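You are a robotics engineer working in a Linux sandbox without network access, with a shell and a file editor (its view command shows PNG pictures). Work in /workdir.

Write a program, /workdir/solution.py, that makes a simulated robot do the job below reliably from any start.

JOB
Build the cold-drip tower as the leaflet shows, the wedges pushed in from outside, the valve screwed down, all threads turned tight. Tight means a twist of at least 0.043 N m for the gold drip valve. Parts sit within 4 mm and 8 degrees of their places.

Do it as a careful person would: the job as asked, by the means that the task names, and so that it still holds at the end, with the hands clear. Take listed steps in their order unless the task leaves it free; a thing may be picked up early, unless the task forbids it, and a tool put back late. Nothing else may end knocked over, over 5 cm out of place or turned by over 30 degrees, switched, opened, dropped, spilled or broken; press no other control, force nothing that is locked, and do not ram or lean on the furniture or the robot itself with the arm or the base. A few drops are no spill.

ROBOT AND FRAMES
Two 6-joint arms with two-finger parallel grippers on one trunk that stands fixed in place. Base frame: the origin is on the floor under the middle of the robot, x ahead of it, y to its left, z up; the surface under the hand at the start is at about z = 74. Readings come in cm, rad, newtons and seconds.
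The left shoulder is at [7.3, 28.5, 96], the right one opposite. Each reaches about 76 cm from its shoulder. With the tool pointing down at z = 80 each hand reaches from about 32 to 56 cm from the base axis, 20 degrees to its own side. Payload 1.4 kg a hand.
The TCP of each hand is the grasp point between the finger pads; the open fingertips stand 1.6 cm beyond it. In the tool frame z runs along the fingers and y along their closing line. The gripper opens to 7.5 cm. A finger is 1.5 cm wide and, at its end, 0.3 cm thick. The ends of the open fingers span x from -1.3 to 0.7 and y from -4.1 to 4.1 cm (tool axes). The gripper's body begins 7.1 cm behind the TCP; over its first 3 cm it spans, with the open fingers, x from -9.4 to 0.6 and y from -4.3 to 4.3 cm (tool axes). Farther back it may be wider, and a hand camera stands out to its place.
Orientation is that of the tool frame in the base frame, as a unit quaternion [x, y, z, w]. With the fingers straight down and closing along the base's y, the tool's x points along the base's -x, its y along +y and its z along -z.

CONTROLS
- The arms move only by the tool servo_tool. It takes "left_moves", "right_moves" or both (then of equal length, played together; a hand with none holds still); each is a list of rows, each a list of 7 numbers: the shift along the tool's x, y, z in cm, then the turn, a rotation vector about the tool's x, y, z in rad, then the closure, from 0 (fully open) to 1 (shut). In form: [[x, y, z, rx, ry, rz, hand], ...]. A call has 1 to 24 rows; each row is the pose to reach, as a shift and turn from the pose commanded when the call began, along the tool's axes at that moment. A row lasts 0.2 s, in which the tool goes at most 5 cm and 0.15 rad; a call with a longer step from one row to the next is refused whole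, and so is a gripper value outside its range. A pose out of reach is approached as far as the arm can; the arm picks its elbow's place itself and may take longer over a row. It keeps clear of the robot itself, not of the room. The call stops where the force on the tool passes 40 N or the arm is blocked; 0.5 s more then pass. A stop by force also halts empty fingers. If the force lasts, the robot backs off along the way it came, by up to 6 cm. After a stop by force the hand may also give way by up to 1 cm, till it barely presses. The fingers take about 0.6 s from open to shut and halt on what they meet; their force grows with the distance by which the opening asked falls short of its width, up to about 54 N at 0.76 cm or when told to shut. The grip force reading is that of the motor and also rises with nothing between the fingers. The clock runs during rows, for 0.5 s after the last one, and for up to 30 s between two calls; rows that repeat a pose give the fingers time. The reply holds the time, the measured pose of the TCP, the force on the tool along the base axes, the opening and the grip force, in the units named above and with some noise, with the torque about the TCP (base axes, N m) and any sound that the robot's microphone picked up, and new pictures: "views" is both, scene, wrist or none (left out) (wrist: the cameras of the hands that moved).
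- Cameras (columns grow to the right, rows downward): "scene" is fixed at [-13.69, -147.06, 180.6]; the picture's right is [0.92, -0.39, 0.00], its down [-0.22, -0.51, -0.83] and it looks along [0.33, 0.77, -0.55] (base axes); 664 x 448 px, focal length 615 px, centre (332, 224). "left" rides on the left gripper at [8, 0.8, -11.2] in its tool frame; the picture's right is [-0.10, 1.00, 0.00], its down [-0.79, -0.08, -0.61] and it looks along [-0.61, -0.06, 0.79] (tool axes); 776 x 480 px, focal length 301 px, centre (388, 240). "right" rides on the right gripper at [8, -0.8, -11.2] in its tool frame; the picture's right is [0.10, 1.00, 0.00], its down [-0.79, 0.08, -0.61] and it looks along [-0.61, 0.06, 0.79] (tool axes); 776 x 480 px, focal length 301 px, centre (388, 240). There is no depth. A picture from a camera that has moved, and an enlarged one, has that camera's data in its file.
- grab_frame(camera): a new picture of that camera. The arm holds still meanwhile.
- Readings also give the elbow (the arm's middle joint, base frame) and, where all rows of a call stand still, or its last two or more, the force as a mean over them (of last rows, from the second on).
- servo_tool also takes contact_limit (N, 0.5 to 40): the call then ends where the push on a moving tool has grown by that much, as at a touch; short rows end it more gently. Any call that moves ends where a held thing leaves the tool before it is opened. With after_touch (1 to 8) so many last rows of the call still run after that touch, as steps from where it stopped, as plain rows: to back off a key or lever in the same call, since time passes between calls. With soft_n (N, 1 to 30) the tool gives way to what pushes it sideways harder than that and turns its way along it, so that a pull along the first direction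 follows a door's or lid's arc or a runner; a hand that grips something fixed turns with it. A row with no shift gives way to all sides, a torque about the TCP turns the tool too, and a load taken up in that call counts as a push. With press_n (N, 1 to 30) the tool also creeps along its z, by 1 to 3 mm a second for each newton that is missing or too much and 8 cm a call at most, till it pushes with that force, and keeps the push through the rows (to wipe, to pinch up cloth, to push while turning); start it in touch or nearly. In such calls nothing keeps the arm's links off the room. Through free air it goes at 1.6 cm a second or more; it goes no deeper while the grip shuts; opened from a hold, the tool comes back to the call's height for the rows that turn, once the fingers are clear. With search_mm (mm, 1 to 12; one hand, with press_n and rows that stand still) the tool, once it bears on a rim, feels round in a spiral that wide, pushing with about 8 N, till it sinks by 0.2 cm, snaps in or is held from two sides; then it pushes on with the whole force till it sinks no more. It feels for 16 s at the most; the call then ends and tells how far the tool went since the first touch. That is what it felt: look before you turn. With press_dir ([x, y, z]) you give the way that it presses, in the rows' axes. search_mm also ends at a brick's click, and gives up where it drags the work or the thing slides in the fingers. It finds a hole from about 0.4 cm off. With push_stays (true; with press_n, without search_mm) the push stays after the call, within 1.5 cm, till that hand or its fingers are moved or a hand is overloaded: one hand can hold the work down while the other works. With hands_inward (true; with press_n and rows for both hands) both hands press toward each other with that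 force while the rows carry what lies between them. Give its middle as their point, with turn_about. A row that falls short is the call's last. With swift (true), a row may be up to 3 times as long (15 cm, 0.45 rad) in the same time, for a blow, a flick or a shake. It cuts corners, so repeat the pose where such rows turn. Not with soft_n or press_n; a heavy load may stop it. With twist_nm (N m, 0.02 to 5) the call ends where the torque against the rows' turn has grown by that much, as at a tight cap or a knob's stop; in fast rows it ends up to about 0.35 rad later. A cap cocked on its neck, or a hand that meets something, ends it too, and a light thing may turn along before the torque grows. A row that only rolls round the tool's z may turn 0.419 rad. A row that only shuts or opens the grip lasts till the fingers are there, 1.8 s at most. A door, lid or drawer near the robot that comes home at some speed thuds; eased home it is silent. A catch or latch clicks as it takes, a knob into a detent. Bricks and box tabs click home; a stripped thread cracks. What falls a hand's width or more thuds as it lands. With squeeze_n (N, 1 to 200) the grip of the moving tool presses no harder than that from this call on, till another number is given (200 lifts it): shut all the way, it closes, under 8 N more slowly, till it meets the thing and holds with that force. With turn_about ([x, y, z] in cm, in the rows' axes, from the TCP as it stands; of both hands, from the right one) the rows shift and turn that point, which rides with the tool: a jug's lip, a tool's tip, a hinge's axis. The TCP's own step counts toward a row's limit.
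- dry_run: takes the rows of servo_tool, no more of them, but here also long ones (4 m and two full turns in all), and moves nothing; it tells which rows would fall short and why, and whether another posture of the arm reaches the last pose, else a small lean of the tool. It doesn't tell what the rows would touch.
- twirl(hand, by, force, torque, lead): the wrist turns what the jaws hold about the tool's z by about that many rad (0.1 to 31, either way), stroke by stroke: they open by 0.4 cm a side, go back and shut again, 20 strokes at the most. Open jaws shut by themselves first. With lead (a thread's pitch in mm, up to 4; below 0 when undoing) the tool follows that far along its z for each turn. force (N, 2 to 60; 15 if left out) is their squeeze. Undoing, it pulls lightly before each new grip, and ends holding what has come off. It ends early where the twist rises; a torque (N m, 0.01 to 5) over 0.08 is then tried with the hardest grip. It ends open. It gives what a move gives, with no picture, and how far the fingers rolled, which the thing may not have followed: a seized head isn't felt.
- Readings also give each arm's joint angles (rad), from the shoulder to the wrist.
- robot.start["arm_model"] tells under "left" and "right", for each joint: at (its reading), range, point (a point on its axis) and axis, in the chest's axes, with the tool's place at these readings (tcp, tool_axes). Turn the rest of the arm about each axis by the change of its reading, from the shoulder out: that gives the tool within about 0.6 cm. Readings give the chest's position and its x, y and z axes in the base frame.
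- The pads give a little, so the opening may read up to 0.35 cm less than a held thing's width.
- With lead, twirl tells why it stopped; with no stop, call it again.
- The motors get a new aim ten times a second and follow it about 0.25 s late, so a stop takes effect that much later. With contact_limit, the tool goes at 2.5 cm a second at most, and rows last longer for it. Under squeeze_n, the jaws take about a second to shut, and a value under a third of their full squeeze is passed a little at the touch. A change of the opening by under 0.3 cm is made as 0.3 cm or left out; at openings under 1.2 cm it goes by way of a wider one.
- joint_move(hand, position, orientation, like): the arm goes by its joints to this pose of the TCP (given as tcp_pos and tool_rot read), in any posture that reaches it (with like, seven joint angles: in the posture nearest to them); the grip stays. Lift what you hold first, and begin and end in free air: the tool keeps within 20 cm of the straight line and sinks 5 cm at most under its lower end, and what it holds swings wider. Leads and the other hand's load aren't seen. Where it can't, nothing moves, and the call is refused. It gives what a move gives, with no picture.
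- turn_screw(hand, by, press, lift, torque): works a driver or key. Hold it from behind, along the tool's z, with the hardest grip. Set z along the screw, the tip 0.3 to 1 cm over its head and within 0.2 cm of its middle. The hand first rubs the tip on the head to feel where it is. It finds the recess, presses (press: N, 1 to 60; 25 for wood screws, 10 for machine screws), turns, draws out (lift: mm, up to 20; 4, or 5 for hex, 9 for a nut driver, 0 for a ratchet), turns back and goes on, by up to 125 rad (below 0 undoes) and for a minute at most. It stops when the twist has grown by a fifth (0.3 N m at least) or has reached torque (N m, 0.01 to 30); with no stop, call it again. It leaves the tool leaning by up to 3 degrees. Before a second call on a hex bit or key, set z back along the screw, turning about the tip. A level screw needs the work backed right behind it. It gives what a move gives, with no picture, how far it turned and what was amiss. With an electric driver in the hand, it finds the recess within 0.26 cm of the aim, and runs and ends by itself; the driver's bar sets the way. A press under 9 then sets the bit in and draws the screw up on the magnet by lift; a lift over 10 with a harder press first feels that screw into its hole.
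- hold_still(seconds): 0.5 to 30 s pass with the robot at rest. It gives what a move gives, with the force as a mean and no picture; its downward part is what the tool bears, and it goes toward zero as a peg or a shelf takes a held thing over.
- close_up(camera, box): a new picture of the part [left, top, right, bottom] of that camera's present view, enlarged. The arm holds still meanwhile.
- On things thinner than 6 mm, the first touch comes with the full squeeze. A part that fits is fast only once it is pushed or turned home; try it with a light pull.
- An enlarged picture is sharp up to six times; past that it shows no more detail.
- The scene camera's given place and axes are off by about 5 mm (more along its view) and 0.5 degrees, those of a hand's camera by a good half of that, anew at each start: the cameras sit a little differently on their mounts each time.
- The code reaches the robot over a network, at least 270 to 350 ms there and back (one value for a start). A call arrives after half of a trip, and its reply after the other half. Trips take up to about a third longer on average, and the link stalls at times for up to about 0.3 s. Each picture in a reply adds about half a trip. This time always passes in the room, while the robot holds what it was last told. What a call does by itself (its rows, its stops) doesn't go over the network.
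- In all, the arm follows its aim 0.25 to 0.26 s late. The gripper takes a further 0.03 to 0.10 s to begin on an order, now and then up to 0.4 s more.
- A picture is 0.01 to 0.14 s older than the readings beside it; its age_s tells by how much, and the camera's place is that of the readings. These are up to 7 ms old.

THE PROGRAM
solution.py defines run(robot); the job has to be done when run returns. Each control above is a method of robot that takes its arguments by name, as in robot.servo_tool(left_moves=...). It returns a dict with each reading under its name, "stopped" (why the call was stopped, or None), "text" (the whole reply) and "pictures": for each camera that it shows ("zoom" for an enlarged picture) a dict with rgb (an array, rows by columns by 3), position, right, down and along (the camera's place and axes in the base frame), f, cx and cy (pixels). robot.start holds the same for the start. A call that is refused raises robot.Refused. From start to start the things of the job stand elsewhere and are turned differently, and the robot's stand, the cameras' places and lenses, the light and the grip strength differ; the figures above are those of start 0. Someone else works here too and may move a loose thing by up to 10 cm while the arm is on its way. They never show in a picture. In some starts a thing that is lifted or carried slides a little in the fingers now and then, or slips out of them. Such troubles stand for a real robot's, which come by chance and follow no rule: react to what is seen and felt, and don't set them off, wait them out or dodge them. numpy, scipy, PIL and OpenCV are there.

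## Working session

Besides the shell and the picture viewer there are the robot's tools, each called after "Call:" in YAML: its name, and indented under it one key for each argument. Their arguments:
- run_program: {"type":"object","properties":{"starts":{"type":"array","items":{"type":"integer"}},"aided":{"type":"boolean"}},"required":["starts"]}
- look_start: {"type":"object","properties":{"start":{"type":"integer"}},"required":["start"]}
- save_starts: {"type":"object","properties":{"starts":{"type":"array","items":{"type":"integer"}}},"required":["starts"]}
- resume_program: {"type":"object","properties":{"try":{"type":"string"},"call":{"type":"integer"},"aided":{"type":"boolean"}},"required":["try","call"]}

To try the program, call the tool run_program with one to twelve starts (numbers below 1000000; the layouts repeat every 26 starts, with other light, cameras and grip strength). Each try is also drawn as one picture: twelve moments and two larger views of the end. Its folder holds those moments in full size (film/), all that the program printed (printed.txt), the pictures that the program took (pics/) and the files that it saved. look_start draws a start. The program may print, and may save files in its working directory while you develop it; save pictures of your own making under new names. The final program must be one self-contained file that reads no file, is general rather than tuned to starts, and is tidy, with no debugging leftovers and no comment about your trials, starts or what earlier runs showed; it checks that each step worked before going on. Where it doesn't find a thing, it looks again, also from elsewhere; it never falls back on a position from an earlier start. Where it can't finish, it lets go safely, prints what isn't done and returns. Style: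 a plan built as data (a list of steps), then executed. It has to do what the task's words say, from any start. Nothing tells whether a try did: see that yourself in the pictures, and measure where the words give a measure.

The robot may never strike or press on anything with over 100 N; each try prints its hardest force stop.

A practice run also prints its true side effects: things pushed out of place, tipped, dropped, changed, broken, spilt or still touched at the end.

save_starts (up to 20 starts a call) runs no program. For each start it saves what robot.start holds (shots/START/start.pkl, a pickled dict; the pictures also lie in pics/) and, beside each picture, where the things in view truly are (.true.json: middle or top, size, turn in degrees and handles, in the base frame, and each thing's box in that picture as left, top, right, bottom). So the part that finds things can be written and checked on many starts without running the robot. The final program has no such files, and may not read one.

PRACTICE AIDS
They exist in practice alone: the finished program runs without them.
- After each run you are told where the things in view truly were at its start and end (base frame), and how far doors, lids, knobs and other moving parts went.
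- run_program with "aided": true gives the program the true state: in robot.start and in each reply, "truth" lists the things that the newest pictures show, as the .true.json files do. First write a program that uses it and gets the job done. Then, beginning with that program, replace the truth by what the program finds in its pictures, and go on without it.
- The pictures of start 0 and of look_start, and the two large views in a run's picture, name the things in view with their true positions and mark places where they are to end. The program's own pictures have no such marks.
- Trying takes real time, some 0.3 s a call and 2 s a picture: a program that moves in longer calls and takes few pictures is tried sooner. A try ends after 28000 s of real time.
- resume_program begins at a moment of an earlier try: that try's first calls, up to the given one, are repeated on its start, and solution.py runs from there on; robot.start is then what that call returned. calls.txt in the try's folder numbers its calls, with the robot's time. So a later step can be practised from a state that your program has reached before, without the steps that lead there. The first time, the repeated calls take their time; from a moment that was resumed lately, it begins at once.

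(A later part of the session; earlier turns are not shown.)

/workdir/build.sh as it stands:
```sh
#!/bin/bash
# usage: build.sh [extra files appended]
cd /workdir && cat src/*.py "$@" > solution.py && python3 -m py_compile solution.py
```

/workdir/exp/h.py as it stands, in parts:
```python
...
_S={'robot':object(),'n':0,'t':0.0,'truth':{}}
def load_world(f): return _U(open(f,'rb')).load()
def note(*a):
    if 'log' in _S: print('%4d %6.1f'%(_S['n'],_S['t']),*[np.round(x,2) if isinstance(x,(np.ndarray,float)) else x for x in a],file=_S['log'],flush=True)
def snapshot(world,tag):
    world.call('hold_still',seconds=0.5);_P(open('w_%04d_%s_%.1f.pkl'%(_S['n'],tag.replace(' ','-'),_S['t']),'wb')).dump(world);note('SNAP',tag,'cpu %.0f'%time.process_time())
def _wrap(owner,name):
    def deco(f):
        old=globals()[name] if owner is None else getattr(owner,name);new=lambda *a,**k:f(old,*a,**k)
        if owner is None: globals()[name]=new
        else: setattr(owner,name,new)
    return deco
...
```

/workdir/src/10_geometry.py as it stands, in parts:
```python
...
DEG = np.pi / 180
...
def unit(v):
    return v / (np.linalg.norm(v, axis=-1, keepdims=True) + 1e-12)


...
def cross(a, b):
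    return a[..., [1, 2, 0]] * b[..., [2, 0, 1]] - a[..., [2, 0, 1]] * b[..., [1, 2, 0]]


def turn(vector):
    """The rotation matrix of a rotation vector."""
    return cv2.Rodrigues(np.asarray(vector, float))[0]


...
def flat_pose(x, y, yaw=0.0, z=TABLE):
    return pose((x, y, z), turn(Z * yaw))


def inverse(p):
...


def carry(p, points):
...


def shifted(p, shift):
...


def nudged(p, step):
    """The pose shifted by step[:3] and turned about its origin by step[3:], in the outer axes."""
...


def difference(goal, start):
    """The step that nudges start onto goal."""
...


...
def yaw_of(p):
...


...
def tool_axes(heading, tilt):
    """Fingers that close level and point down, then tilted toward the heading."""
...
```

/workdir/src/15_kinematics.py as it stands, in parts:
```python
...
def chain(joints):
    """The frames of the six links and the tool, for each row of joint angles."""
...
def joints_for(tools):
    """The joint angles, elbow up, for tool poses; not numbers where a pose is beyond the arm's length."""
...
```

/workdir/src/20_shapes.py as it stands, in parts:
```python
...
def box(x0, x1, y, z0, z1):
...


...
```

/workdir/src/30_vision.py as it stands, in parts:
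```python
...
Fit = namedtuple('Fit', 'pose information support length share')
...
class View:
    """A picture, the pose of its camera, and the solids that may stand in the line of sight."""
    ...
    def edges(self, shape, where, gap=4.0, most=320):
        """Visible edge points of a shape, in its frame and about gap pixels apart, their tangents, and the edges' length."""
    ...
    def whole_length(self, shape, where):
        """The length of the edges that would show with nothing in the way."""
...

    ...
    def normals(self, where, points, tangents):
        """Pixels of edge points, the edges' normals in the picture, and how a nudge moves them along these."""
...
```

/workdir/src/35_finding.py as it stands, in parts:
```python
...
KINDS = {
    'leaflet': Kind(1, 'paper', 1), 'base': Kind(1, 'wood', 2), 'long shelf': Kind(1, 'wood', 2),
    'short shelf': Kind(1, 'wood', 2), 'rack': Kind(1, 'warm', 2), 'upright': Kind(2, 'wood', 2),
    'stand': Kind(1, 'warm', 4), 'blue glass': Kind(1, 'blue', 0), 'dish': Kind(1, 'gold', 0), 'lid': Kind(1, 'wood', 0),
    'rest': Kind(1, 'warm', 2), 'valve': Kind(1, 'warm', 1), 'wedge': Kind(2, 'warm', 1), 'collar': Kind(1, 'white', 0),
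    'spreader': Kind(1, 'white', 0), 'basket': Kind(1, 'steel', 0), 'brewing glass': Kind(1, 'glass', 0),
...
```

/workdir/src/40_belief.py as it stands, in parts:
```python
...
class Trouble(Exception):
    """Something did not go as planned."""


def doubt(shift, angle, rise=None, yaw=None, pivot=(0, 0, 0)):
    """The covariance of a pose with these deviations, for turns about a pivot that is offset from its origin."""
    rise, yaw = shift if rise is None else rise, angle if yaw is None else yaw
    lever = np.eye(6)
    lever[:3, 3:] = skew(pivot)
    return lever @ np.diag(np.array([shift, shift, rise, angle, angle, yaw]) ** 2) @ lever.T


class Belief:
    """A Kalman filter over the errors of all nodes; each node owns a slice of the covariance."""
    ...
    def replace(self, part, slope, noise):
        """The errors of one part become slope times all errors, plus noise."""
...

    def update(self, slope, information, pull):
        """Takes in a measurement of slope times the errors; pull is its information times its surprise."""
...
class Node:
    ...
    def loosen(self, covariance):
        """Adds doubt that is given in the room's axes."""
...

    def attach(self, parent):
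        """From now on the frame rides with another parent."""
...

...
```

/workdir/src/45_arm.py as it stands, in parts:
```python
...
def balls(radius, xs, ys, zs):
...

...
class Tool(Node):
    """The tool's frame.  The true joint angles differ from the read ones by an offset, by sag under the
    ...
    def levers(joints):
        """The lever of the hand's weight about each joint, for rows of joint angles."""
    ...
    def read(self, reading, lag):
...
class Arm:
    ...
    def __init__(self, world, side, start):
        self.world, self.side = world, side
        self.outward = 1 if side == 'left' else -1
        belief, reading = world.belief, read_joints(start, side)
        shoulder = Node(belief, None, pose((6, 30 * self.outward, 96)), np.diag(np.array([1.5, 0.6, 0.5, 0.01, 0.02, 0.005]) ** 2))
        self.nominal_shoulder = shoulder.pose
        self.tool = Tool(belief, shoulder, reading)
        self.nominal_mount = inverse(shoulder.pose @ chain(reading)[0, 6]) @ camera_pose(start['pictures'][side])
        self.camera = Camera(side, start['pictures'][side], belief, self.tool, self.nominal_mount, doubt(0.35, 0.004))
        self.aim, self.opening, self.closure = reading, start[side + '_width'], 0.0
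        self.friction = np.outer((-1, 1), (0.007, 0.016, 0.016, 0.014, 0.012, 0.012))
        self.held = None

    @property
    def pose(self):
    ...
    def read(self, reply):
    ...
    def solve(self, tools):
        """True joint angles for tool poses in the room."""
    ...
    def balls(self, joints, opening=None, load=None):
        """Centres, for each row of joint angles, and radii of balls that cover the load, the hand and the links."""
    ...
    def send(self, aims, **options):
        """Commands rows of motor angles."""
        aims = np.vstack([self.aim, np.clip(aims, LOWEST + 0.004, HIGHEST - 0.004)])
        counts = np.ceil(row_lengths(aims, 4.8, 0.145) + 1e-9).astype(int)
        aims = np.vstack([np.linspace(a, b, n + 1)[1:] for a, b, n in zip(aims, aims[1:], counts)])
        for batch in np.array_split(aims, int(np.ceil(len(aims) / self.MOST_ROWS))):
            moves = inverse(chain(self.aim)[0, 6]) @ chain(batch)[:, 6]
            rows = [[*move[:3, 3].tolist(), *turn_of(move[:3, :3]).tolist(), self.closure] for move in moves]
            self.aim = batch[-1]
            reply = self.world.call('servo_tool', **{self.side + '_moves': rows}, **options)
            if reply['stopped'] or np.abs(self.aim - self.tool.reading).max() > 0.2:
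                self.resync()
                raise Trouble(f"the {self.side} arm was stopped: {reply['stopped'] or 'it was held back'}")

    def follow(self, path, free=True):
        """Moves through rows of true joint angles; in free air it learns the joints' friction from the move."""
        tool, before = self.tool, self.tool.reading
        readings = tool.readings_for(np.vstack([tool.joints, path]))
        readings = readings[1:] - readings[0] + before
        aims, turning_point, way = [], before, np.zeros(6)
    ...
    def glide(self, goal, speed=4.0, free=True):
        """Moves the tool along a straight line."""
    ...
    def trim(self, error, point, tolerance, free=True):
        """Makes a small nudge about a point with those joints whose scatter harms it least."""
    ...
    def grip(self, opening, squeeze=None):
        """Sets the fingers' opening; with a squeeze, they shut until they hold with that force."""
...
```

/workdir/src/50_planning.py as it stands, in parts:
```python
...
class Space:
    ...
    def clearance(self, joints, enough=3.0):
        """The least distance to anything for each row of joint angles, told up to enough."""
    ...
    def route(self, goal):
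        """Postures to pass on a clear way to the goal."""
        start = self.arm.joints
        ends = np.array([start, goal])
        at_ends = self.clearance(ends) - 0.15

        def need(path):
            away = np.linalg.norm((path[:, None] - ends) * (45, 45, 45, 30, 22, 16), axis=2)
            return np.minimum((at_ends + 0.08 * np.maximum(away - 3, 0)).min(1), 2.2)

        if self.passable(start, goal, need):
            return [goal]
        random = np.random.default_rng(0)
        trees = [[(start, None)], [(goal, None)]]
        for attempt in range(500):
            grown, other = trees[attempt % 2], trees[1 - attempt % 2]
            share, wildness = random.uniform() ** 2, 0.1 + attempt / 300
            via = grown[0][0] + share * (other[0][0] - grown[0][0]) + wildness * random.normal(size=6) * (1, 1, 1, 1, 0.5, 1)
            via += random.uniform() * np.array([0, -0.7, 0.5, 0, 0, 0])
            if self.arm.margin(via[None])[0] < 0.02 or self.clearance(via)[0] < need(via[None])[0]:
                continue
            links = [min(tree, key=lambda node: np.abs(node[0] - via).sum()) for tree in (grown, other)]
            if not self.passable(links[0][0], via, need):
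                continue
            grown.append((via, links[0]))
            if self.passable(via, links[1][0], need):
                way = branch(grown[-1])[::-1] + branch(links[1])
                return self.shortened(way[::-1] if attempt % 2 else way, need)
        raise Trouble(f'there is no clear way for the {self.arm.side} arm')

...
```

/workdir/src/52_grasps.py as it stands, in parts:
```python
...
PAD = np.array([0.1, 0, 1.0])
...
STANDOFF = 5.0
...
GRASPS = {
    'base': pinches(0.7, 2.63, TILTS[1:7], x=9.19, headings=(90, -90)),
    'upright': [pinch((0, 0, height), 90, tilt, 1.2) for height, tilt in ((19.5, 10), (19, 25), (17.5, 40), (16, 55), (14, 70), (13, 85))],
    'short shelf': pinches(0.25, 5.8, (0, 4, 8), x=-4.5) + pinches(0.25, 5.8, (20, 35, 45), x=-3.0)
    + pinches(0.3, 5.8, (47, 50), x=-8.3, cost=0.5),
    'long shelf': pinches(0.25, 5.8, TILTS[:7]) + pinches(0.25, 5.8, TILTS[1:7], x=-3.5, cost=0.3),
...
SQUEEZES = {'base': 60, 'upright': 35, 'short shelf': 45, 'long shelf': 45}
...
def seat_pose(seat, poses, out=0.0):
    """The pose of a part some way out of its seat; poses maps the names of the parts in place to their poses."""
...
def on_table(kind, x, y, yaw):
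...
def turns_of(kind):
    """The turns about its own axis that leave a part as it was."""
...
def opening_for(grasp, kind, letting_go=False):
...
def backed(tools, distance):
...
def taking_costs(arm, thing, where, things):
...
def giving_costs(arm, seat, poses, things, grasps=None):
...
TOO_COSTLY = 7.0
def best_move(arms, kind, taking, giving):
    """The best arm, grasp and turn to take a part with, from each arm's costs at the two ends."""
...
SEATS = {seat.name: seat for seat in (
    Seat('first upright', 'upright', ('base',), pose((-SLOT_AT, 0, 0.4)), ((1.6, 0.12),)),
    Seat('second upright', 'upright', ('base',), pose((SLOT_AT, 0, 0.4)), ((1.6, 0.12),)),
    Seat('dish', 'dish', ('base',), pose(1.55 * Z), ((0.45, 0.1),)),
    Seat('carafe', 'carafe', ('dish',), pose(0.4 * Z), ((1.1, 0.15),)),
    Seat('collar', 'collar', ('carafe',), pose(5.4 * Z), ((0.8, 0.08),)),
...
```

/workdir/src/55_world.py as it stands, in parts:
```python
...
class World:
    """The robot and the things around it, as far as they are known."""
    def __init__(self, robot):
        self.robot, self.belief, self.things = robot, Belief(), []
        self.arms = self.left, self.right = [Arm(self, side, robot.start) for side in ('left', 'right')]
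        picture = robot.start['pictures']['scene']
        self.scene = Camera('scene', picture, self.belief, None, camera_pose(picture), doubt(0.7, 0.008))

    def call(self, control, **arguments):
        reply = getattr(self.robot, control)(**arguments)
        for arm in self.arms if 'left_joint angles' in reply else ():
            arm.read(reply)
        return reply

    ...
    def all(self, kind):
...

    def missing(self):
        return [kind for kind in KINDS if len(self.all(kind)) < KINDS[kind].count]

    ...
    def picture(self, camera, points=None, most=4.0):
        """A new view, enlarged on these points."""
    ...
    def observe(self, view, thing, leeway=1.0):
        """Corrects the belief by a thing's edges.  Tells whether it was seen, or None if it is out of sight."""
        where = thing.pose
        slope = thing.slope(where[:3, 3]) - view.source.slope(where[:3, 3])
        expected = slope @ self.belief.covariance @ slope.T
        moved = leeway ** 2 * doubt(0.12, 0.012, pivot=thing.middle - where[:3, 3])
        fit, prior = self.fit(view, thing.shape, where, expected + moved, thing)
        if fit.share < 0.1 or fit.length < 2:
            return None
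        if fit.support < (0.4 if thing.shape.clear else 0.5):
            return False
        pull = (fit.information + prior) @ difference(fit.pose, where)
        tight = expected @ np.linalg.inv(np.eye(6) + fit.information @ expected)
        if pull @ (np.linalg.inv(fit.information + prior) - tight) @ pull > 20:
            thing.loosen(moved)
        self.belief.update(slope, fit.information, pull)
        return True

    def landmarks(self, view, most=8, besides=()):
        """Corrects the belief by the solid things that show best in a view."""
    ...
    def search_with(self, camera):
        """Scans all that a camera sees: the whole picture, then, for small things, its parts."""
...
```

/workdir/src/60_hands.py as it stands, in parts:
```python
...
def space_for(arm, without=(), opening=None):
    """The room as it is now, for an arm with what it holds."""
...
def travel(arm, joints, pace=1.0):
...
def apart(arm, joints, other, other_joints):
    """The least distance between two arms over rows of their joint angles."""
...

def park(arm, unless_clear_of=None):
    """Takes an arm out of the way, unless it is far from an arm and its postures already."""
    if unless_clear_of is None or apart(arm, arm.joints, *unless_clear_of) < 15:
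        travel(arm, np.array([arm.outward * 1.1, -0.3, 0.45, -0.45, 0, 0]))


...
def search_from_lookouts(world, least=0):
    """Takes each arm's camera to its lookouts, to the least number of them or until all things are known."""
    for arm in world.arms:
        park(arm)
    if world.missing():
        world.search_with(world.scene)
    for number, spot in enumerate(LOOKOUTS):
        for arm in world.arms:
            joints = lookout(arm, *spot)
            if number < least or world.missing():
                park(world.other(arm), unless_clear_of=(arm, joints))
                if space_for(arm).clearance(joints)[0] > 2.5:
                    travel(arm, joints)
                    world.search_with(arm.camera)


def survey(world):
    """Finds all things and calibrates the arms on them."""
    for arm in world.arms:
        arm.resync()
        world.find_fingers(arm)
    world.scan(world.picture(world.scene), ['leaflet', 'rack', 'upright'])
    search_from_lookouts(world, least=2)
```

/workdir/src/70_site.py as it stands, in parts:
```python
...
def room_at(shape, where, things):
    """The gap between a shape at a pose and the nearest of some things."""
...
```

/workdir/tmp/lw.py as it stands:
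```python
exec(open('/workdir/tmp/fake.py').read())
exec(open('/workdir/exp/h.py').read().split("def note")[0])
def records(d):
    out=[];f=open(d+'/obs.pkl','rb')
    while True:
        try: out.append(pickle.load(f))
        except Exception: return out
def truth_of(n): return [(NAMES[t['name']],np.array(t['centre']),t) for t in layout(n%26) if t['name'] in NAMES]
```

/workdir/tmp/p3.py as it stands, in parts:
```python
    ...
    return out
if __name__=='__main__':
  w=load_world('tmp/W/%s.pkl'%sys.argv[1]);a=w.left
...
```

```bash
cd /workdir && cat > src/65_handling.py <<'EOF'


# ---------------------------------------------------------------- picking and placing

def obstacles(world, *without):
    return {thing: thing.pose for thing in world.things if thing not in without}


def clear_of(arm, space, tool, directions, least=0.0):
    """The nearest pose, straight from a tool pose along one of some directions, that is well clear of everything."""
    distances, best = np.arange(0, 16.1, 1.0), (-np.inf, tool)
    for rank, direction in enumerate(directions):
        tools = np.array([shifted(tool, distance * direction) for distance in distances])
        joints = arm.solve(tools)
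        margin, room = arm.margin(joints), space.clearance(np.nan_to_num(joints))
        fine = np.cumprod((margin > min(0.02, margin[0] - 0.01)) & (room > min(room[0], 0.6) - 0.2))
        merit = np.minimum(room, 2.5) - 0.02 * distances - 0.3 * np.maximum(least - distances, 0) - 0.4 * min(rank, 2) - 99 * (1 - fine)
        best = max(best, (merit.max(), tools[merit.argmax()]), key=lambda option: option[0])
    return best[1]


LEVEL_WAYS = [turn(Z * a) @ X for a in np.arange(8) * np.pi / 4]


def back_away(arm):
    """Draws a hand, with what it holds, straight back from what is near it."""
    for directions in ([Z] if arm.held else [-arm.pose[:3, 2]], [Z, -arm.pose[:3, 2], *LEVEL_WAYS]):
        goal = clear_of(arm, space_for(arm), arm.pose, directions)
        if np.linalg.norm(difference(goal, arm.pose)) > 0.5:
            arm.glide(goal, 5.0, free=False)


def take_bearings(arm, besides=()):
    arm.world.landmarks(arm.world.picture(arm.camera), besides=besides)


def sight(world, camera, thing):
    """Finds a thing near its believed place, or else forgets it."""
    view = world.picture(camera, carry(thing.pose, thing.shape.corners + 1.5 * np.sign(thing.shape.corners - thing.shape.middle)))
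    if not any(world.observe(view, thing, leeway) for leeway in (1.5, 4, 9)):
        world.forget(thing)
        raise Trouble(f'the {thing.kind} is not where it was')


def steer(arm, frame, goal, look, tolerance, tries, free=True):
    """Moves an arm until a frame that rides on it is at a goal, and looks after each move; tells whether it got there."""
    for _ in range(tries):
        error = difference(goal(), frame.pose)
        if np.abs(error / tolerance).max() > 5:
            arm.glide(goal() @ inverse(frame.pose) @ arm.pose, 3.0, free)
        else:
            arm.trim(error, frame.pose[:3, 3], tolerance, free)
        look()
        if np.abs(difference(goal(), frame.pose) / tolerance).max() < 1:
            return True
    return False


def tolerances(across, along, lean, yaw, way=Z):
    return np.concatenate([across + (along - across) * np.abs(way), [lean, lean, yaw]])


def reach_for(arm, thing, grasp, opening):
    """Brings the open fingers around a thing."""
    world, tool = arm.world, thing.pose @ grasp.tool
    world.take_room(arm, arm.solve(tool))
    arm.grip(opening)
    travel(arm, arm.solve(clear_of(arm, space_for(arm), tool, [-tool[:3, 2]], least=8.0)))
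    take_bearings(arm, [thing])
    sight(world, arm.camera, thing)
    for distance, across, tries in ((STANDOFF, 0.5, 1), (2.2, 0.25, 3), (0.0, 0.16, 4)):
        if distance < np.linalg.norm(difference(thing.pose @ grasp.tool, arm.pose)[:3]) - 1 or not distance:
            steer(arm, arm.tool, lambda: backed(thing.pose @ grasp.tool, distance), lambda: sight(world, arm.camera, thing),
                  tolerances(across, across, 0.03, 0.03), tries)
    if np.linalg.norm(difference(thing.pose @ grasp.tool, arm.pose)[:3]) > 0.5:
        raise Trouble(f'the fingers do not get to the {thing.kind}')


def close_on(arm, thing, grasp, squeeze):
    arm.grip(0.0, squeeze)
    if abs(arm.opening + 0.1 - grasp.width) > 0.5:
        arm.grip(opening_for(grasp, thing.kind))
        thing.loosen(doubt(0.5, 0.05))
        raise Trouble(f'the fingers missed the {thing.kind}')


def pick(thing, move):
    """Takes a thing and lifts it clear."""
    arm, grasp = move.arm, move.grasp
    thing.local = thing.local @ move.turn
    reach_for(arm, thing, grasp, opening_for(grasp, thing.kind))
    close_on(arm, thing, grasp, SQUEEZES.get(thing.kind, 25))
    thing.attach(arm.tool)
    thing.local = shifted(thing.local, -(thing.local @ grasp.tool)[1, 3] * Y)
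    thing.loosen(doubt(0.1, 0.02, pivot=arm.pose[:3, 3] - thing.pose[:3, 3]))
    arm.held, arm.hold = thing, grasp
    arm.glide(shifted(arm.pose, 3 * Z), 3.0, free=False)
    back_away(arm)
    see_held(arm)


def see_held(arm, view=None):
    """Measures how a thing sits in the fingers, where it may have slid."""
    world, thing = arm.world, arm.held
    view = view or world.picture(arm.camera, thing.corners)
    thing.loosen(doubt(0.02, 0.003, pivot=arm.pose[:3, 3] - thing.pose[:3, 3]))
    return any(world.observe(view, thing, leeway) is not False for leeway in (1, 3, 7))


def watch_from_aside(arm, focus, shapes, postures):
    """Takes an arm's camera to where it sees shapes at their poses across the other camera's line of sight.

    The other arm is going to pass the postures.  Tells whether there is such a place."""
    world, busy = arm.world, arm.world.other(arm)
    options = np.array(list(itertools.product(np.arange(-12, 12) * 15 * DEG, (12 * DEG, 24 * DEG, 38 * DEG), (22, 27, 34))))
    tools = []
    for heading, dip, distance in options:
        axes = tool_axes(heading, 70 * DEG - dip)
        tools.append(pose(focus - distance * turn(Z * heading) @ turn(Y * dip) @ X - axes @ arm.camera.local[:3, 3], axes))
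    tools = np.array(tools)
    joints = arm.solve(tools)
    usable = np.flatnonzero(arm.margin(joints) > 0.05)
    usable = [i for i in usable[space_for(arm).clearance(joints[usable], 4.0) > 3.5] if apart(arm, joints[i], busy, postures) > 7]
    centres, radii = busy.balls(postures[-1])
    ray = unit((focus - carry(busy.tool.outer @ chain(postures[-1])[0, 6], busy.camera.local[:3, 3])))

    def merit(i):
        view = View(arm.camera.lens, tools[i] @ arm.camera.local)
        view.balls = np.column_stack([centres[0], np.maximum(radii, 0.3)])
        lengths = []
        for shape, where in shapes:
            view.solids = [(thing.shape, thing.pose) for thing in world.things if thing.shape is not shape and thing is not busy.held]
            points = carry(where, view.edges(shape, where, most=60)[0])
            lengths.append((np.linalg.norm(points - focus, axis=1) < 9).sum() + 5)
        across = np.linalg.norm(cross(ray, unit(focus - view.camera[:3, 3]) * (1, 1, 0)))
        return across ** 2 * np.exp(np.log(lengths).mean())

    for i in sorted(usable, key=merit, reverse=True)[:3]:
        try:
            travel(arm, joints[i])
            return True
        except Blocked:
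            continue
    return False


class Seating:
    """Steers the part that an arm holds into a seat."""

    def __init__(self, arm, seat):
        self.arm, self.seat, self.world, self.thing = arm, seat, arm.world, arm.held
        self.supports = [self.world.placed[name] for name in seat.on]
        self.cameras, self.offset = [arm.camera], np.zeros(3)

    def goal(self, out):
        return shifted(seat_pose(self.seat, self.world.poses(), out), self.offset)

    def way(self):
        return self.goal(0)[:3, :3] @ self.seat.way

    def out(self):
        """How far the part still is from home."""
        return (self.thing.pose[:3, 3] - self.goal(0)[:3, 3]) @ self.way()

    def tool_at(self, out):
        return self.goal(out) @ inverse(self.thing.local)

    def look(self):
        mouth = self.goal(self.seat.gates[0][0])
        around = np.vstack([self.thing.corners, carry(mouth, self.thing.shape.corners) - 2 * Z])
        around = around[np.linalg.norm(around - mouth[:3, 3], axis=1) < 16]
        for camera in self.cameras:
            view = self.world.picture(camera, np.vstack([around, mouth[:3, 3] + 4 * np.vstack([np.eye(3), -np.eye(3)])]))
            for support in self.supports:
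                support.loosen(doubt(0.01, 0.001))
                self.world.observe(view, support)
            see_held(self.arm, view)

    def approach(self):
        """Carries the part to the seat's mouth, where both hands' cameras see it."""
        arm, world, seat, thing = self.arm, self.world, self.seat, self.thing
        hold = arm.hold._replace(tool=inverse(thing.local))
        costs = giving_costs(arm, seat, world.poses(), obstacles(world, thing), [hold])[0]
        if costs.min() > 2 * TOO_COSTLY:
            raise Awkward(f'the {thing.kind} cannot go into its place as it is held')
        thing.local = thing.local @ inverse(turns_of(thing.kind)[costs.argmin()])
        mouth = self.tool_at(seat.gates[0][0] + 0.6)
        start = clear_of(arm, space_for(arm), mouth, [self.way(), Z, *LEVEL_WAYS])
        postures = arm.solve(np.array([start, backed(self.tool_at(seat.short), STANDOFF), self.tool_at(seat.short), mouth]))
        postures = postures[np.isfinite(postures).all(1)]
        world.take_room(arm, postures)
        travel(arm, arm.solve(start))
        see_held(arm)
        take_bearings(arm, [thing])
        if seat.on:
            observer, entry = world.other(arm), self.goal(seat.gates[0][0])
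            shapes = [(thing.shape, entry)] + [(support.shape, support.pose) for support in self.supports]
            if watch_from_aside(observer, entry[:3, 3], shapes, postures):
                take_bearings(observer, [thing])
                self.cameras.append(observer.camera)
        self.look()

    def go(self, out, across, along, tries, free):
        reach = max(self.thing.shape.high[0], 2.5)
        yaw = 0.2 if self.thing.shape.round else max(across / reach, 0.012)
        tolerance = tolerances(across, along, np.clip(across / reach, 0.015, 0.05), yaw, self.way())
        return steer(self.arm, self.thing, lambda: self.goal(out), self.look, tolerance, tries, free)

    def advance(self, out, across, slack):
        """Goes on along the way, past guides that may touch; tells whether the part came along."""
        for stage in np.linspace(self.out(), out, 2 + int(abs(self.out() - out) / 3))[1:]:
            for _ in range(3):
                self.go(stage, across, 0.1, 1, free=False)
                if self.out() < stage + slack:
                    break
            else:
                return False
        return True

    def enter(self):
        """Lines the part up at each gate and moves it through; where it sticks, it draws back and tries a little aside."""
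        gates, short = self.seat.gates, self.seat.short
        self.go(gates[0][0] + 0.7, 0.25, 0.25, 2, free=True)
        for (gate, across), end in zip(gates, [later + 0.3 for later, _ in gates[1:]] + [short + 0.04]):
            first = gate == gates[0][0]
            for attempt in range(7):
                self.offset = cross(self.way(), turn(self.way() * attempt * 2.4) @ unit(np.ones(3))) * across * 1.5 * (attempt > 1)
                self.go(gate + 0.3, across, 0.16, 6, free=first)
                if self.advance(max(gate - 0.4, end), across, 0.2) and self.advance(end, 0.15, 0.2):
                    break
            else:
                raise Trouble(f'the {self.thing.kind} does not go into its place')
        self.offset = np.zeros(3)

    def check(self):
        """Makes sure that the part, once let go, sits in its seat."""
        world, thing = self.world, self.thing
        for camera in self.cameras:
            view = world.picture(camera, thing.corners)
            any(world.observe(view, thing, leeway) for leeway in (1, 3))
        error = difference(self.goal(self.seat.short), thing.pose)
        if np.linalg.norm(error[:3]) > 0.35 + self.seat.short or np.linalg.norm(error[3:5]) > 6 * DEG:
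            raise Trouble(f'the {thing.kind} does not sit in its place')


def let_go(arm, onto=None):
    thing, arm.held = arm.held, None
    arm.grip(opening_for(arm.hold, thing.kind, letting_go=True))
    thing.attach(onto)
    thing.loosen(doubt(0.12, 0.02))


def place(arm, seat):
    """Puts what an arm holds into a seat and draws the hand back."""
    world, thing, seating = arm.world, arm.held, Seating(arm, seat)
    seating.approach()
    seating.enter()
    let_go(arm, world.placed['base'] if seat.on else None)
    back_away(arm)
    seating.check()
    if seat.on:
        world.placed[seat.name] = thing
EOF
cat > src/75_jobs.py <<'EOF'


# ---------------------------------------------------------------- the steps

def loose_parts(world, kind):
    """The parts of a kind that are not in their places; looks for them if none is known."""
    for attempt in range(3):
        parts = [thing for thing in world.all(kind) if thing not in world.placed.values()]
        if parts:
            return parts
        look_again(world, kind, attempt)
    raise Trouble(f'the {kind} is not to be seen')


def stopovers(world, thing):
    """Free seats on the table for a thing, nearest first, with the obstacles that they are free of."""
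    things = obstacles(world, thing)
    spots = sorted(itertools.product(range(28, 53, 6), range(-48, 49, 6)), key=lambda spot: np.hypot(spot[0] - 36, abs(spot[1]) - 15))
    yaws = np.arange(0, 360 / KINDS[thing.kind].turns, 30) * DEG if KINDS[thing.kind].turns else [0.0]
    seats = (on_table(thing.kind, *spot, yaw) for spot in spots for yaw in yaws)
    return (seat for seat in seats if room_at(thing.shape, seat.local, things) > 3)


def plan_move(world, thing, seat):
    """The best first move toward a seat, and where it leads: to that seat, or to a stopover for a new grasp."""
    things = obstacles(world, thing)
    taking = [taking_costs(arm, thing, thing.pose, things) for arm in world.arms]
    giving = [giving_costs(arm, seat, world.poses(), things) for arm in world.arms]
    move = best_move(world.arms, thing.kind, taking, giving)
    best, least = (move.cost, move, seat), np.min(taking) + np.min(giving) + STOPOVER_COST
    for stopover in itertools.islice(stopovers(world, thing), 80 * (thing.kind != 'upright')):
        if best[0] < least + 2 or least > 3 * TOO_COSTLY:
            break
        there = [taking_costs(arm, thing, stopover.local, things) for arm in world.arms]
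        move = best_move(world.arms, thing.kind, taking, there)
        cost = move.cost + best_move(world.arms, thing.kind, there, giving).cost + STOPOVER_COST
        best = min(best, (cost, move, stopover), key=lambda option: option[0])
    return best


def bring(world, seat):
    """Brings a part of the seat's kind into the seat."""
    for _ in range(3):
        holding = [arm for arm in world.arms if arm.held]
        if holding:
            return place(holding[0], seat)
        thing, (cost, move, goal) = min(((thing, plan_move(world, thing, seat)) for thing in loose_parts(world, seat.kind)),
                                        key=lambda option: option[1][0])
        if cost > 3 * TOO_COSTLY:
            break
        pick(thing, move)
        place(move.arm, goal)
        if goal is seat:
            return
    raise Trouble(f'no hand can bring the {seat.kind} to its place')


def fit_part(world, name):
    bring(world, SEATS[name])


def set_base(world):
    world.placed['base'], = loose_parts(world, 'base')
EOF
python3 - <<'EOF'
p='/workdir/src/55_world.py';s=open(p).read()
s=s.replace("self.robot, self.belief, self.things = robot, Belief(), []","self.robot, self.belief, self.things, self.placed = robot, Belief(), [], {}")
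s=s.replace('''    def missing(self):''','''    def poses(self):
        return {name: thing.pose for name, thing in self.placed.items()}

    def forget(self, thing):
        self.things.remove(thing)
        self.last_seen[thing.kind] = thing.middle

    def missing(self):''').replace("        picture = robot.start['pictures']['scene']","        self.last_seen, picture = {}, robot.start['pictures']['scene']")
open(p,'w').write(s)
p='/workdir/src/40_belief.py';s=open(p).read()
s=s.replace('''    """Something did not go as planned."""
''','''    """Something did not go as planned."""


class Blocked(Trouble):
    """An arm has no clear way, and has not moved."""


class Awkward(Trouble):
    """A part has to be put down and taken anew."""
''')
open(p,'w').write(s)
p='/workdir/src/50_planning.py';s=open(p).read()
s=s.replace("raise Trouble(f'there is no clear","raise Blocked(f'there is no clear")
open(p,'w').write(s)
p='/workdir/src/45_arm.py';s=open(p).read()
s=s.replace("        self.held = None\n","        self.held = self.hold = None\n")
s=s.replace('''                raise Trouble(f"the {self.side} arm was stopped: {reply['stopped'] or 'it was held back'}")
''','''                raise Trouble(f"the {self.side} arm was stopped: {reply['stopped'] or 'it was held back'}")
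            if self.has_lost_hold():
                raise Trouble(f'the {self.held.kind} has left the fingers')

    def has_lost_hold(self):
        return self.held is not None and self.opening < self.hold.width * 0.7 - 0.2
''')
open(p,'w').write(s)
p='/workdir/src/60_hands.py';s=open(p).read()
s=s.replace('''def park(arm, unless_clear_of=None):
    """Takes an arm out of the way, unless it is far from an arm and its postures already."""
    if unless_clear_of is None or apart(arm, arm.joints, *unless_clear_of) < 15:
        travel(arm, np.array([arm.outward * 1.1, -0.3, 0.45, -0.45, 0, 0]))
''','''def park(arm):
    travel(arm, np.array([arm.outward * 1.1, -0.3, 0.45, -0.45, 0, 0]))


def make_room(arm, postures):
    """Parks the other arm if it is near an arm's way to some postures."""
    other, postures = arm.world.other(arm), np.nan_to_num(np.reshape(postures, (-1, 6)))
    if apart(other, other.joints, arm, np.vstack([np.linspace(arm.joints, postures[0], 4)[1:], postures])) < 12:
        park(other)
''').replace("park(world.other(arm), unless_clear_of=(arm, joints))","make_room(arm, joints)")
s=s.replace('''def survey(world):''','''def look_again(world, kind, attempt):
    """Looks for a lost thing: first from where the cameras are, then from the lookouts."""
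    if attempt:
        return search_from_lookouts(world)
    spot = world.last_seen.get(kind, np.zeros(3))
    for camera in sorted([arm.camera for arm in world.arms], key=lambda eye: np.linalg.norm(eye.pose[:3, 3] - spot))[:1] + [world.scene]:
        if kind in world.missing():
            world.search_with(camera)


def survey(world):''')
open(p,'w').write(s)
p='/workdir/src/65_handling.py';s=open(p).read()
s=s.replace("world.take_room(","make_room(")
open(p,'w').write(s)
EOF
cat > src/90_plan.py <<'EOF'


# ---------------------------------------------------------------- the plan

Step = namedtuple('Step', 'name action arguments')
PLAN = [
    Step('look over the table', survey, ()),
    Step('set the base', set_base, ()),
    *[Step(name, fit_part, (name,)) for name in SEATS],
]
ATTEMPTS = 1


def recover(world):
    """Brings the hands into a state from which a step can begin anew."""
    for arm in world.arms:
        if arm.has_lost_hold():
            world.forget(arm.held)
            arm.held = None
        back_away(arm)


def carry_out(world, step):
    """Tries a step until it has worked; tells whether it has."""
    for attempt in range(ATTEMPTS):
        try:
            if attempt:
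                recover(world)
            step.action(world, *step.arguments)
            return True
        except Trouble as trouble:
            print(f'{step.name}: {trouble}')
    return False


def run(robot):
    world = World(robot)
    for index, step in enumerate(PLAN):
        if not carry_out(world, step):
            print('Not done:', ', '.join(later.name for later in PLAN[index:]))
            return
EOF
cat >> exp/h.py <<'EOF'
@_wrap(None,'steer')
def _(old,arm,frame,goal,look,tol,tries,free=True):
    def look2():
        look();e=difference(goal(),frame.pose);r=_S.get('reply') or {}
        note('  steer',arm.side[0],getattr(frame,'kind','tool'),'z%.2f'%(frame.pose[2,3]-74),np.round(e[:3]*10,1),np.round(e[3:]*1000).astype(int),'tol %.1f'%(tol[:3].min()*10),'F',r.get(arm.side+'_force'),'w',arm.opening,_S.pop('seen',''))
    return old(arm,frame,goal,look2,tol,tries,free)
@_wrap(World,'observe')
def _(old,w,view,thing,*a,**k):
    r=old(w,view,thing,*a,**k);_S['seen']=(_S.get('seen','')+' %s:%s%s'%(view.source.name[0],thing.kind[:3],'-' if r is None else '%d%s'%(_S['fit'].support*100,'' if r else '!')))[-70:];return r
@_wrap(None,'pick')
def _(old,thing,move):
    note('PICK',thing.kind,move.arm.side,'cost',move.cost,'tilt %.0f'%(np.arccos(-move.grasp.tool[2,2])/DEG),thing.middle);old(thing,move);note('  held',difference(thing.local,inverse(move.grasp.tool))*[10,10,10,1e3,1e3,1e3],'w',move.arm.opening)
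@_wrap(Seating,'approach')
def _(old,s):
    note('PLACE',s.seat.name);old(s);note('  cams',[c.pose[:3,3].round().tolist() for c in s.cameras])
@_wrap(Seating,'check')
def _(old,s):
    try: old(s)
    finally: note('  check',np.round(difference(s.goal(0),s.thing.pose)*[10,10,10,1e3,1e3,1e3],1),_S.pop('seen','')[-30:])
EOF
cat > tmp/dry.py <<'EOF'
"""dry sim: kinematics with friction, synthetic fits, no contacts"""
exec(open('/workdir/tmp/fake.py').read())
exec(open('/workdir/exp/h.py').read())
import copy
class Dry:
    class Refused(Exception):pass
    def __init__(s,w,seed=0):
        s.w=w;s.rng=np.random.default_rng(seed);s.t=0;s.n=0;s.true={t:t.pose for t in w.things};s.low=(9,'')
        s.A={a.side:dict(a=a,aim=a.aim.copy(),q=a.tool.reading.copy(),w=a.opening,off=a.tool.errors[0]+s.rng.normal(size=6)*.004,sh=a.tool.outer,held=None,mount=a.camera.local) for a in w.arms}
    def tool(s,A): return A['sh']@chain(A['q']+A['off']+A['a'].tool.MEANS[1]*Tool.levers(A['q'])[0])[0,6]
    def reply(s):
        r={'stopped':None,'time':s.t}
        for k,A in s.A.items():
            g=1 if k=='right' else -1;raw=A['q']*(g,1,1,1,-g,-g)+np.pi/2*np.array([0,0,1,1,1,0]);r[k+'_joint angles']=np.insert(raw,2,0);r[k+'_width']=A['w'];r[k+'_force']=[0,0,0];r[k+'_torque']=[0,0,0]
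        return r
    def joint_move(s,hand,**k): s.A[hand]['aim']=s.A[hand]['q'].copy();s.t+=1;return s.reply()
    def hold_still(s,seconds): s.t+=seconds;return s.reply()
    def servo_tool(s,left_moves=None,right_moves=None,**k):
        for side,rows in (('left',left_moves),('right',right_moves)):
            if rows is None: continue
            A=s.A[side];T0=chain(A['aim'])[0,6];prev=np.eye(4);band=np.array([8,16,17,14,12,12])*1e-3;s.t+=.2*len(rows)+.85;assert len(rows)<=24
            for r in rows:
                M=pose(r[:3],turn(r[3:6]));d=difference(M,prev);prev=M;assert np.linalg.norm(d[:3])<=5 and np.linalg.norm(d[3:])<=.15,d
                A['aim']=joints_for(T0@M);assert np.isfinite(A['aim']).all()
                q=np.clip(A['q'],A['aim']-band,A['aim']+band);A['q']=q+(np.abs(q-A['q'])>1e-4)*s.rng.normal(size=6)*.001*(r is rows[-1] or r is rows[-3])
                if A['held']: s.true[A['held'][0]]=s.tool(A)@A['held'][1]
            c=rows[-1][6];T=s.tool(A)
            if c<1: A['w']=7.5*(1-c);A['held']=None
            elif not A['held']:
                t=min(s.true,key=lambda t:t.shape.distance(carry(inverse(s.true[t])@T,PAD[None]))[0]+9*(t.kind not in GRASPS));A['held']=(t,inverse(T)@s.true[t]);A['w']=min(GRASPS[t.kind],key=lambda g:np.abs(g.tool[2,3]-(inverse(s.true[t])@T)[2,3])).width-.1
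        return s.reply()
    def pic(s,camera,box=None):
        s.t+=.45;s.n+=1;cam=s.w.scene if camera=='scene' else s.A[camera]['a'].camera;p=dict(cam.lens);H,W=p['rgb'].shape[:2]
        if camera!='scene':
            A=s.A[camera];C=A['a'].nominal_shoulder@chain(A['q'])[0,6]@A['a'].nominal_mount;p.update(position=C[:3,3],right=C[:3,0],down=C[:3,1],along=C[:3,2])
        if box: z=W/(box[2]-box[0]);p.update(f=p['f']*z,cx=(p['cx']-box[0])*z,cy=(p['cy']-box[1])*z)
        return p
    def grab_frame(s,camera): return {'pictures':{camera:s.pic(camera)}}
    def close_up(s,camera,box): return {'pictures':{'zoom':s.pic(camera,box)}}
def dry_fit(w,view,shape,where,cov,thing=None):
    R=w.robot;view.camera=view.source.pose;view.solids=[(t.shape,t.pose) for t in w.things if t is not thing];prior=np.linalg.inv(cov+1e-8*np.eye(6))
    A=R.A.get(view.source.name);C=R.tool(A)@A['mount'] if A else view.camera;seen=view.camera@inverse(C)@R.true[thing]
    if shape.round: seen=seen@turns_of(thing.kind)[0]@flat_pose(0,0,yaw_of(inverse(seen)@where),0)
    else: seen=min(seen@turns_of(thing.kind),key=lambda p:np.linalg.norm(difference(p,where)))
    P,T,L=view.edges(shape,where)
    if len(P)<10: f=Fit(where,np.zeros((6,6)),0,0,0)
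    else:
        S=view.normals(where,P,T)[2];ppc=view.focal/np.linalg.norm(carry(where,shape.middle)-view.camera[:3,3]);I=S.T@S*min(1,25/len(P))/(.2+(.025*ppc)**2)
        f=Fit(nudged(where,np.linalg.solve(I+prior,I@difference(seen,where))),I,.9,L,(len(P)>=20)*L/view.whole_length(shape,where))
    _S['fit']=f;_S['cov']=cov;return f,prior
World.fit=dry_fit;World.search_with=lambda w,c:None
def dry(n,only=None,log=None):
    w=load_world('/workdir/tmp/W/%s.pkl'%n);w.placed={};w.last_seen={}
    for a in w.arms: a.hold=None
    R=w.robot=Dry(w);_S.update(log=open('/workdir/tmp/dry%s.txt'%n,'w'),n=0);globals()['snapshot']=lambda w,tag:note('SNAP',tag,'cpu %.0f'%time.process_time());t0=time.time();bad=[]
    for i,st in enumerate(PLAN):
        if i and (only is None or i in only):
            if not carry_out(w,st): bad.append(st.name);break
    return '%s: robot %.0fs pics %d cpu %.0fs %s'%(n,R.t,R.n,time.time()-t0,bad)
if __name__=='__main__':
    from multiprocessing import Pool
    np.set_printoptions(suppress=True,linewidth=200)
    if len(sys.argv)==2: print(dry(sys.argv[1]))
    else:
        with Pool(2) as p:
            for r in p.imap(dry,sys.argv[1:]): print(r,flush=True)
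EOF
python3 tmp/dry.py 1 2>&1 | tail -12; head -40 tmp/dry1.txt | cut -c1-150
```

```text
1: robot 1085s pics 344 cpu 18s []
   0    0.0 STEP set the base
   0    0.0 SNAP set the base cpu 0
   0    0.0 STEP first upright
   0    0.0 PICK upright left cost 0.17 tilt 70 [58.36 22.79 86.31]
   6    9.7   steer l tool z16.64 [-0.1 -0.8 -0.8] [ 2  1 -1] tol 5.0 F [0, 0, 0] w 2.7  l:upr90 l:upr90 l:upr90
   8   12.9   steer l tool z15.62 [-0.  -0.5 -0.2] [ 0  0 -1] tol 2.5 F [0, 0, 0] w 2.7  l:upr90
  10   16.0   steer l tool z14.81 [0.1 0.5 0.4] [ 0 -1  2] tol 1.6 F [0, 0, 0] w 2.7  l:upr90
  15   25.7   held [-0.58  0.51  0.32 -2.92 -1.83 -0.82] w 1.1
  15   25.7 PLACE first upright
  20   34.0   cams [[25.0, -2.0, 89.0]]
  22   38.1   steer l upright z2.73 [-0.6  0.3 -0.3] [ 1  2 -1] tol 2.5 F [0, 0, 0] w 1.1 0 l:upr90 l:sta90 l:val90 l:col90 l:wed- l:bas- l:upr90 l:ba
  24   40.2   steer l upright z2.31 [-0.1 -0.  -0.1] [-3 -3 -2] tol 1.2 F [0, 0, 0] w 1.1  l:bas- l:upr90
  26   42.9   steer l upright z1.60 [-0.2 -0.1  0. ] [0 0 0] tol 1.0 F [0, 0, 0] w 1.1  l:bas- l:upr90
  28   45.6   steer l upright z0.42 [-0.2 -0.4  0.2] [0 0 0] tol 1.0 F [0, 0, 0] w 1.1  l:bas- l:upr90
  31   50.5   check [-0.5 -0.4 -0.1 -0.2 -0.2 -0.7]  l:upr90
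  31   50.5 SNAP first upright cpu 1
  31   50.5 STEP second upright
  31   50.5 PICK upright left cost 0.17 tilt 70 [59.39 13.82 86.3 ]
  37   61.4   steer l tool z16.57 [-0.2  0.  -0.3] [-2  0  2] tol 5.0 F [0, 0, 0] w 2.7  l:upr90 l:upr90
  39   64.7   steer l tool z15.62 [-0.  -0.1 -0.3] [-1  0  1] tol 2.5 F [0, 0, 0] w 2.7  l:upr90
  41   67.8   steer l tool z14.84 [ 0.   0.1 -0.1] [0 0 0] tol 1.6 F [0, 0, 0] w 2.7  l:upr90
  45   75.4   held [-0.02  0.05  0.24 -0.51 -1.23 -0.31] w 1.1
  45   75.4 PLACE second upright
  54   91.8   cams [[39.0, -1.0, 89.0], [25.0, -38.0, 82.0]]
  57   95.8   steer l upright z2.66 [-0.5  0.1  0.4] [ 0  2 -1] tol 2.5 F [0, 0, 0] w 1.1  r:rac90 l:bas- l:upr90 r:bas90 r:upr90 l:bas- l:upr90 r:bas
  60   98.3   steer l upright z2.33 [ 0.6 -0.2 -0.3] [-2  4 13] tol 1.2 F [0, 0, 0] w 1.1  l:bas- l:upr90 r:bas90 r:upr90
  63  101.5   steer l upright z1.58 [-0.5 -0.1  0.2] [-1  0 -3] tol 1.0 F [0, 0, 0] w 1.1  l:bas- l:upr90 r:bas90 r:upr90
  66  104.6   steer l upright z0.41 [ 0.3 -0.1  0.3] [ 0 -1  2] tol 1.0 F [0, 0, 0] w 1.1  l:bas- l:upr90 r:bas90 r:upr90
  70  110.0   check [ 0.3 -0.  -0.1 -1.3  0.6  3.3]  l:upr90 r:upr90
  70  110.0 SNAP second upright cpu 2
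  70  110.0 STEP dish
  70  110.0 PICK dish right cost 1.25 tilt 30 [ 36.87 -33.4   74.74]
  76  119.8   steer r tool z6.57 [ 0.4 -0.7  0.9] [-2 -2  0] tol 5.0 F [0, 0, 0] w 7.3 :sta90 r:lon90 r:res90 r:upr90 r:sho90 r:wed90 r:wed90 r:dis90 
  78  123.1   steer r tool z4.24 [-0.7  0.4 -0.1] [ 1  3 -1] tol 2.5 F [0, 0, 0] w 7.3  r:dis90
  80  126.2   steer r tool z2.24 [ 1.1 -0.2  0.9] [ 0 -3  0] tol 1.6 F [0, 0, 0] w 7.3  r:dis90
  83  131.7   held [-1.19 -0.79 -0.39  0.73 -2.22  2.03] w 5.7
  83  131.7 PLACE dish
  94  159.0   cams [[32.0, -45.0, 84.0], [48.0, 13.0, 83.0]]
  98  168.4   steer r dish z2.65 [ 0.1 -0.1  0.5] [4 0 2] tol 2.5 F [0, 0, 0] w 5.7 :wed90 r:bas90 r:dis90 l:bas90 l:dis90 r:bas90 r:dis90 l:bas90 l:d
 101  171.0   steer r dish z2.29 [0.1 0.1 0.2] [ 6  0 -7] tol 1.0 F [0, 0, 0] w 5.7  r:bas90 r:dis90 l:bas90 l:dis90
```

```bash
cd /workdir && sed -i "/for t in r.get('truth') or/d" exp/h.py && sed -i "s/if fit.share < 0.1 or fit.length < 2:/if fit.length < (2 if fit.share > 0.1 else 6):/" src/55_world.py && ./build.sh exp/h.py
```

```text
(no output)
```

Call:
run_program:
  starts: [1]
  aided: true

```text
start 1: the program ran to its end; ended at 173 s after 142 calls; force stops 0; side effects: none; picture: runs/019_start1/film.png
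truly, at the start (base frame, cm): walnut tower base middle [32.1, -15.6, 75.0], turned -179.0 degrees; walnut upright middle [59.0, 23.0, 86.3], turned -83.0 degrees; bamboo wedge middle [29.9, -27.2, 74.9], turned 36.0 degrees; walnut upright middle [60.1, 14.0, 86.3], turned -83.0 degrees; bamboo wedge middle [37.7, -42.7, 74.9], turned -123.0 degrees; short walnut shelf middle [28.5, 24.4, 75.6], turned -97.0 degrees; long walnut shelf middle [29.4, 1.0, 74.6], turned 161.0 degrees; gold drip dish middle [37.9, -33.1, 74.7], turned -64.0 degrees; small glass carafe middle [23.7, -46.7, 77.1], turned 171.0 degrees; white carafe collar middle [28.5, -58.1, 74.9], turned -112.0 degrees; short brewing glass middle [50.7, -21.6, 76.6], turned -37.0 degrees; steel tea basket middle [55.9, -33.4, 76.3], turned 91.0 degrees; white drip spreader middle [56.5, -43.3, 75.0], turned 107.0 degrees; tall blue water glass middle [51.3, 1.0, 77.7], turned 73.0 degrees; round walnut lid middle [47.7, -32.1, 74.8], turned 99.0 degrees; gold drip valve middle [40.5, -55.1, 74.8], turned -11.0 degrees
truly, at the end (base frame, cm): walnut tower base middle [32.2, -15.5, 75.0], turned -179.0 degrees; walnut upright middle [25.0, -15.7, 86.3], turned -179.0 degrees; bamboo wedge middle [29.9, -27.2, 74.9], turned 36.0 degrees; walnut upright middle [59.9, 14.1, 86.3], turned -82.0 degrees; bamboo wedge middle [37.7, -42.7, 74.9], turned -123.0 degrees; short walnut shelf middle [28.5, 24.4, 75.6], turned -97.0 degrees; long walnut shelf middle [29.4, 1.0, 74.6], turned 161.0 degrees; gold drip dish middle [37.9, -33.1, 74.7], turned -64.0 degrees; small glass carafe middle [23.7, -46.7, 77.1], turned 171.0 degrees; white carafe collar middle [28.5, -58.1, 74.9], turned -112.0 degrees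; short brewing glass middle [50.7, -21.6, 76.6], turned -37.0 degrees; steel tea basket middle [55.9, -33.4, 76.3], turned 91.0 degrees; white drip spreader middle [56.5, -43.3, 75.0], turned 107.0 degrees; tall blue water glass middle [51.3, 1.0, 77.7], turned 73.0 degrees; round walnut lid middle [47.7, -32.1, 74.8], turned 99.0 degrees; gold drip valve middle [40.5, -55.1, 74.8], turned -11.0 degrees
first upright: the upright does not sit in its place
Not done: first upright, second upright, dish, carafe, collar, short shelf, brewing glass, basket, spreader, long shelf, first wedge, second wedge, blue glass, lid, valve
```

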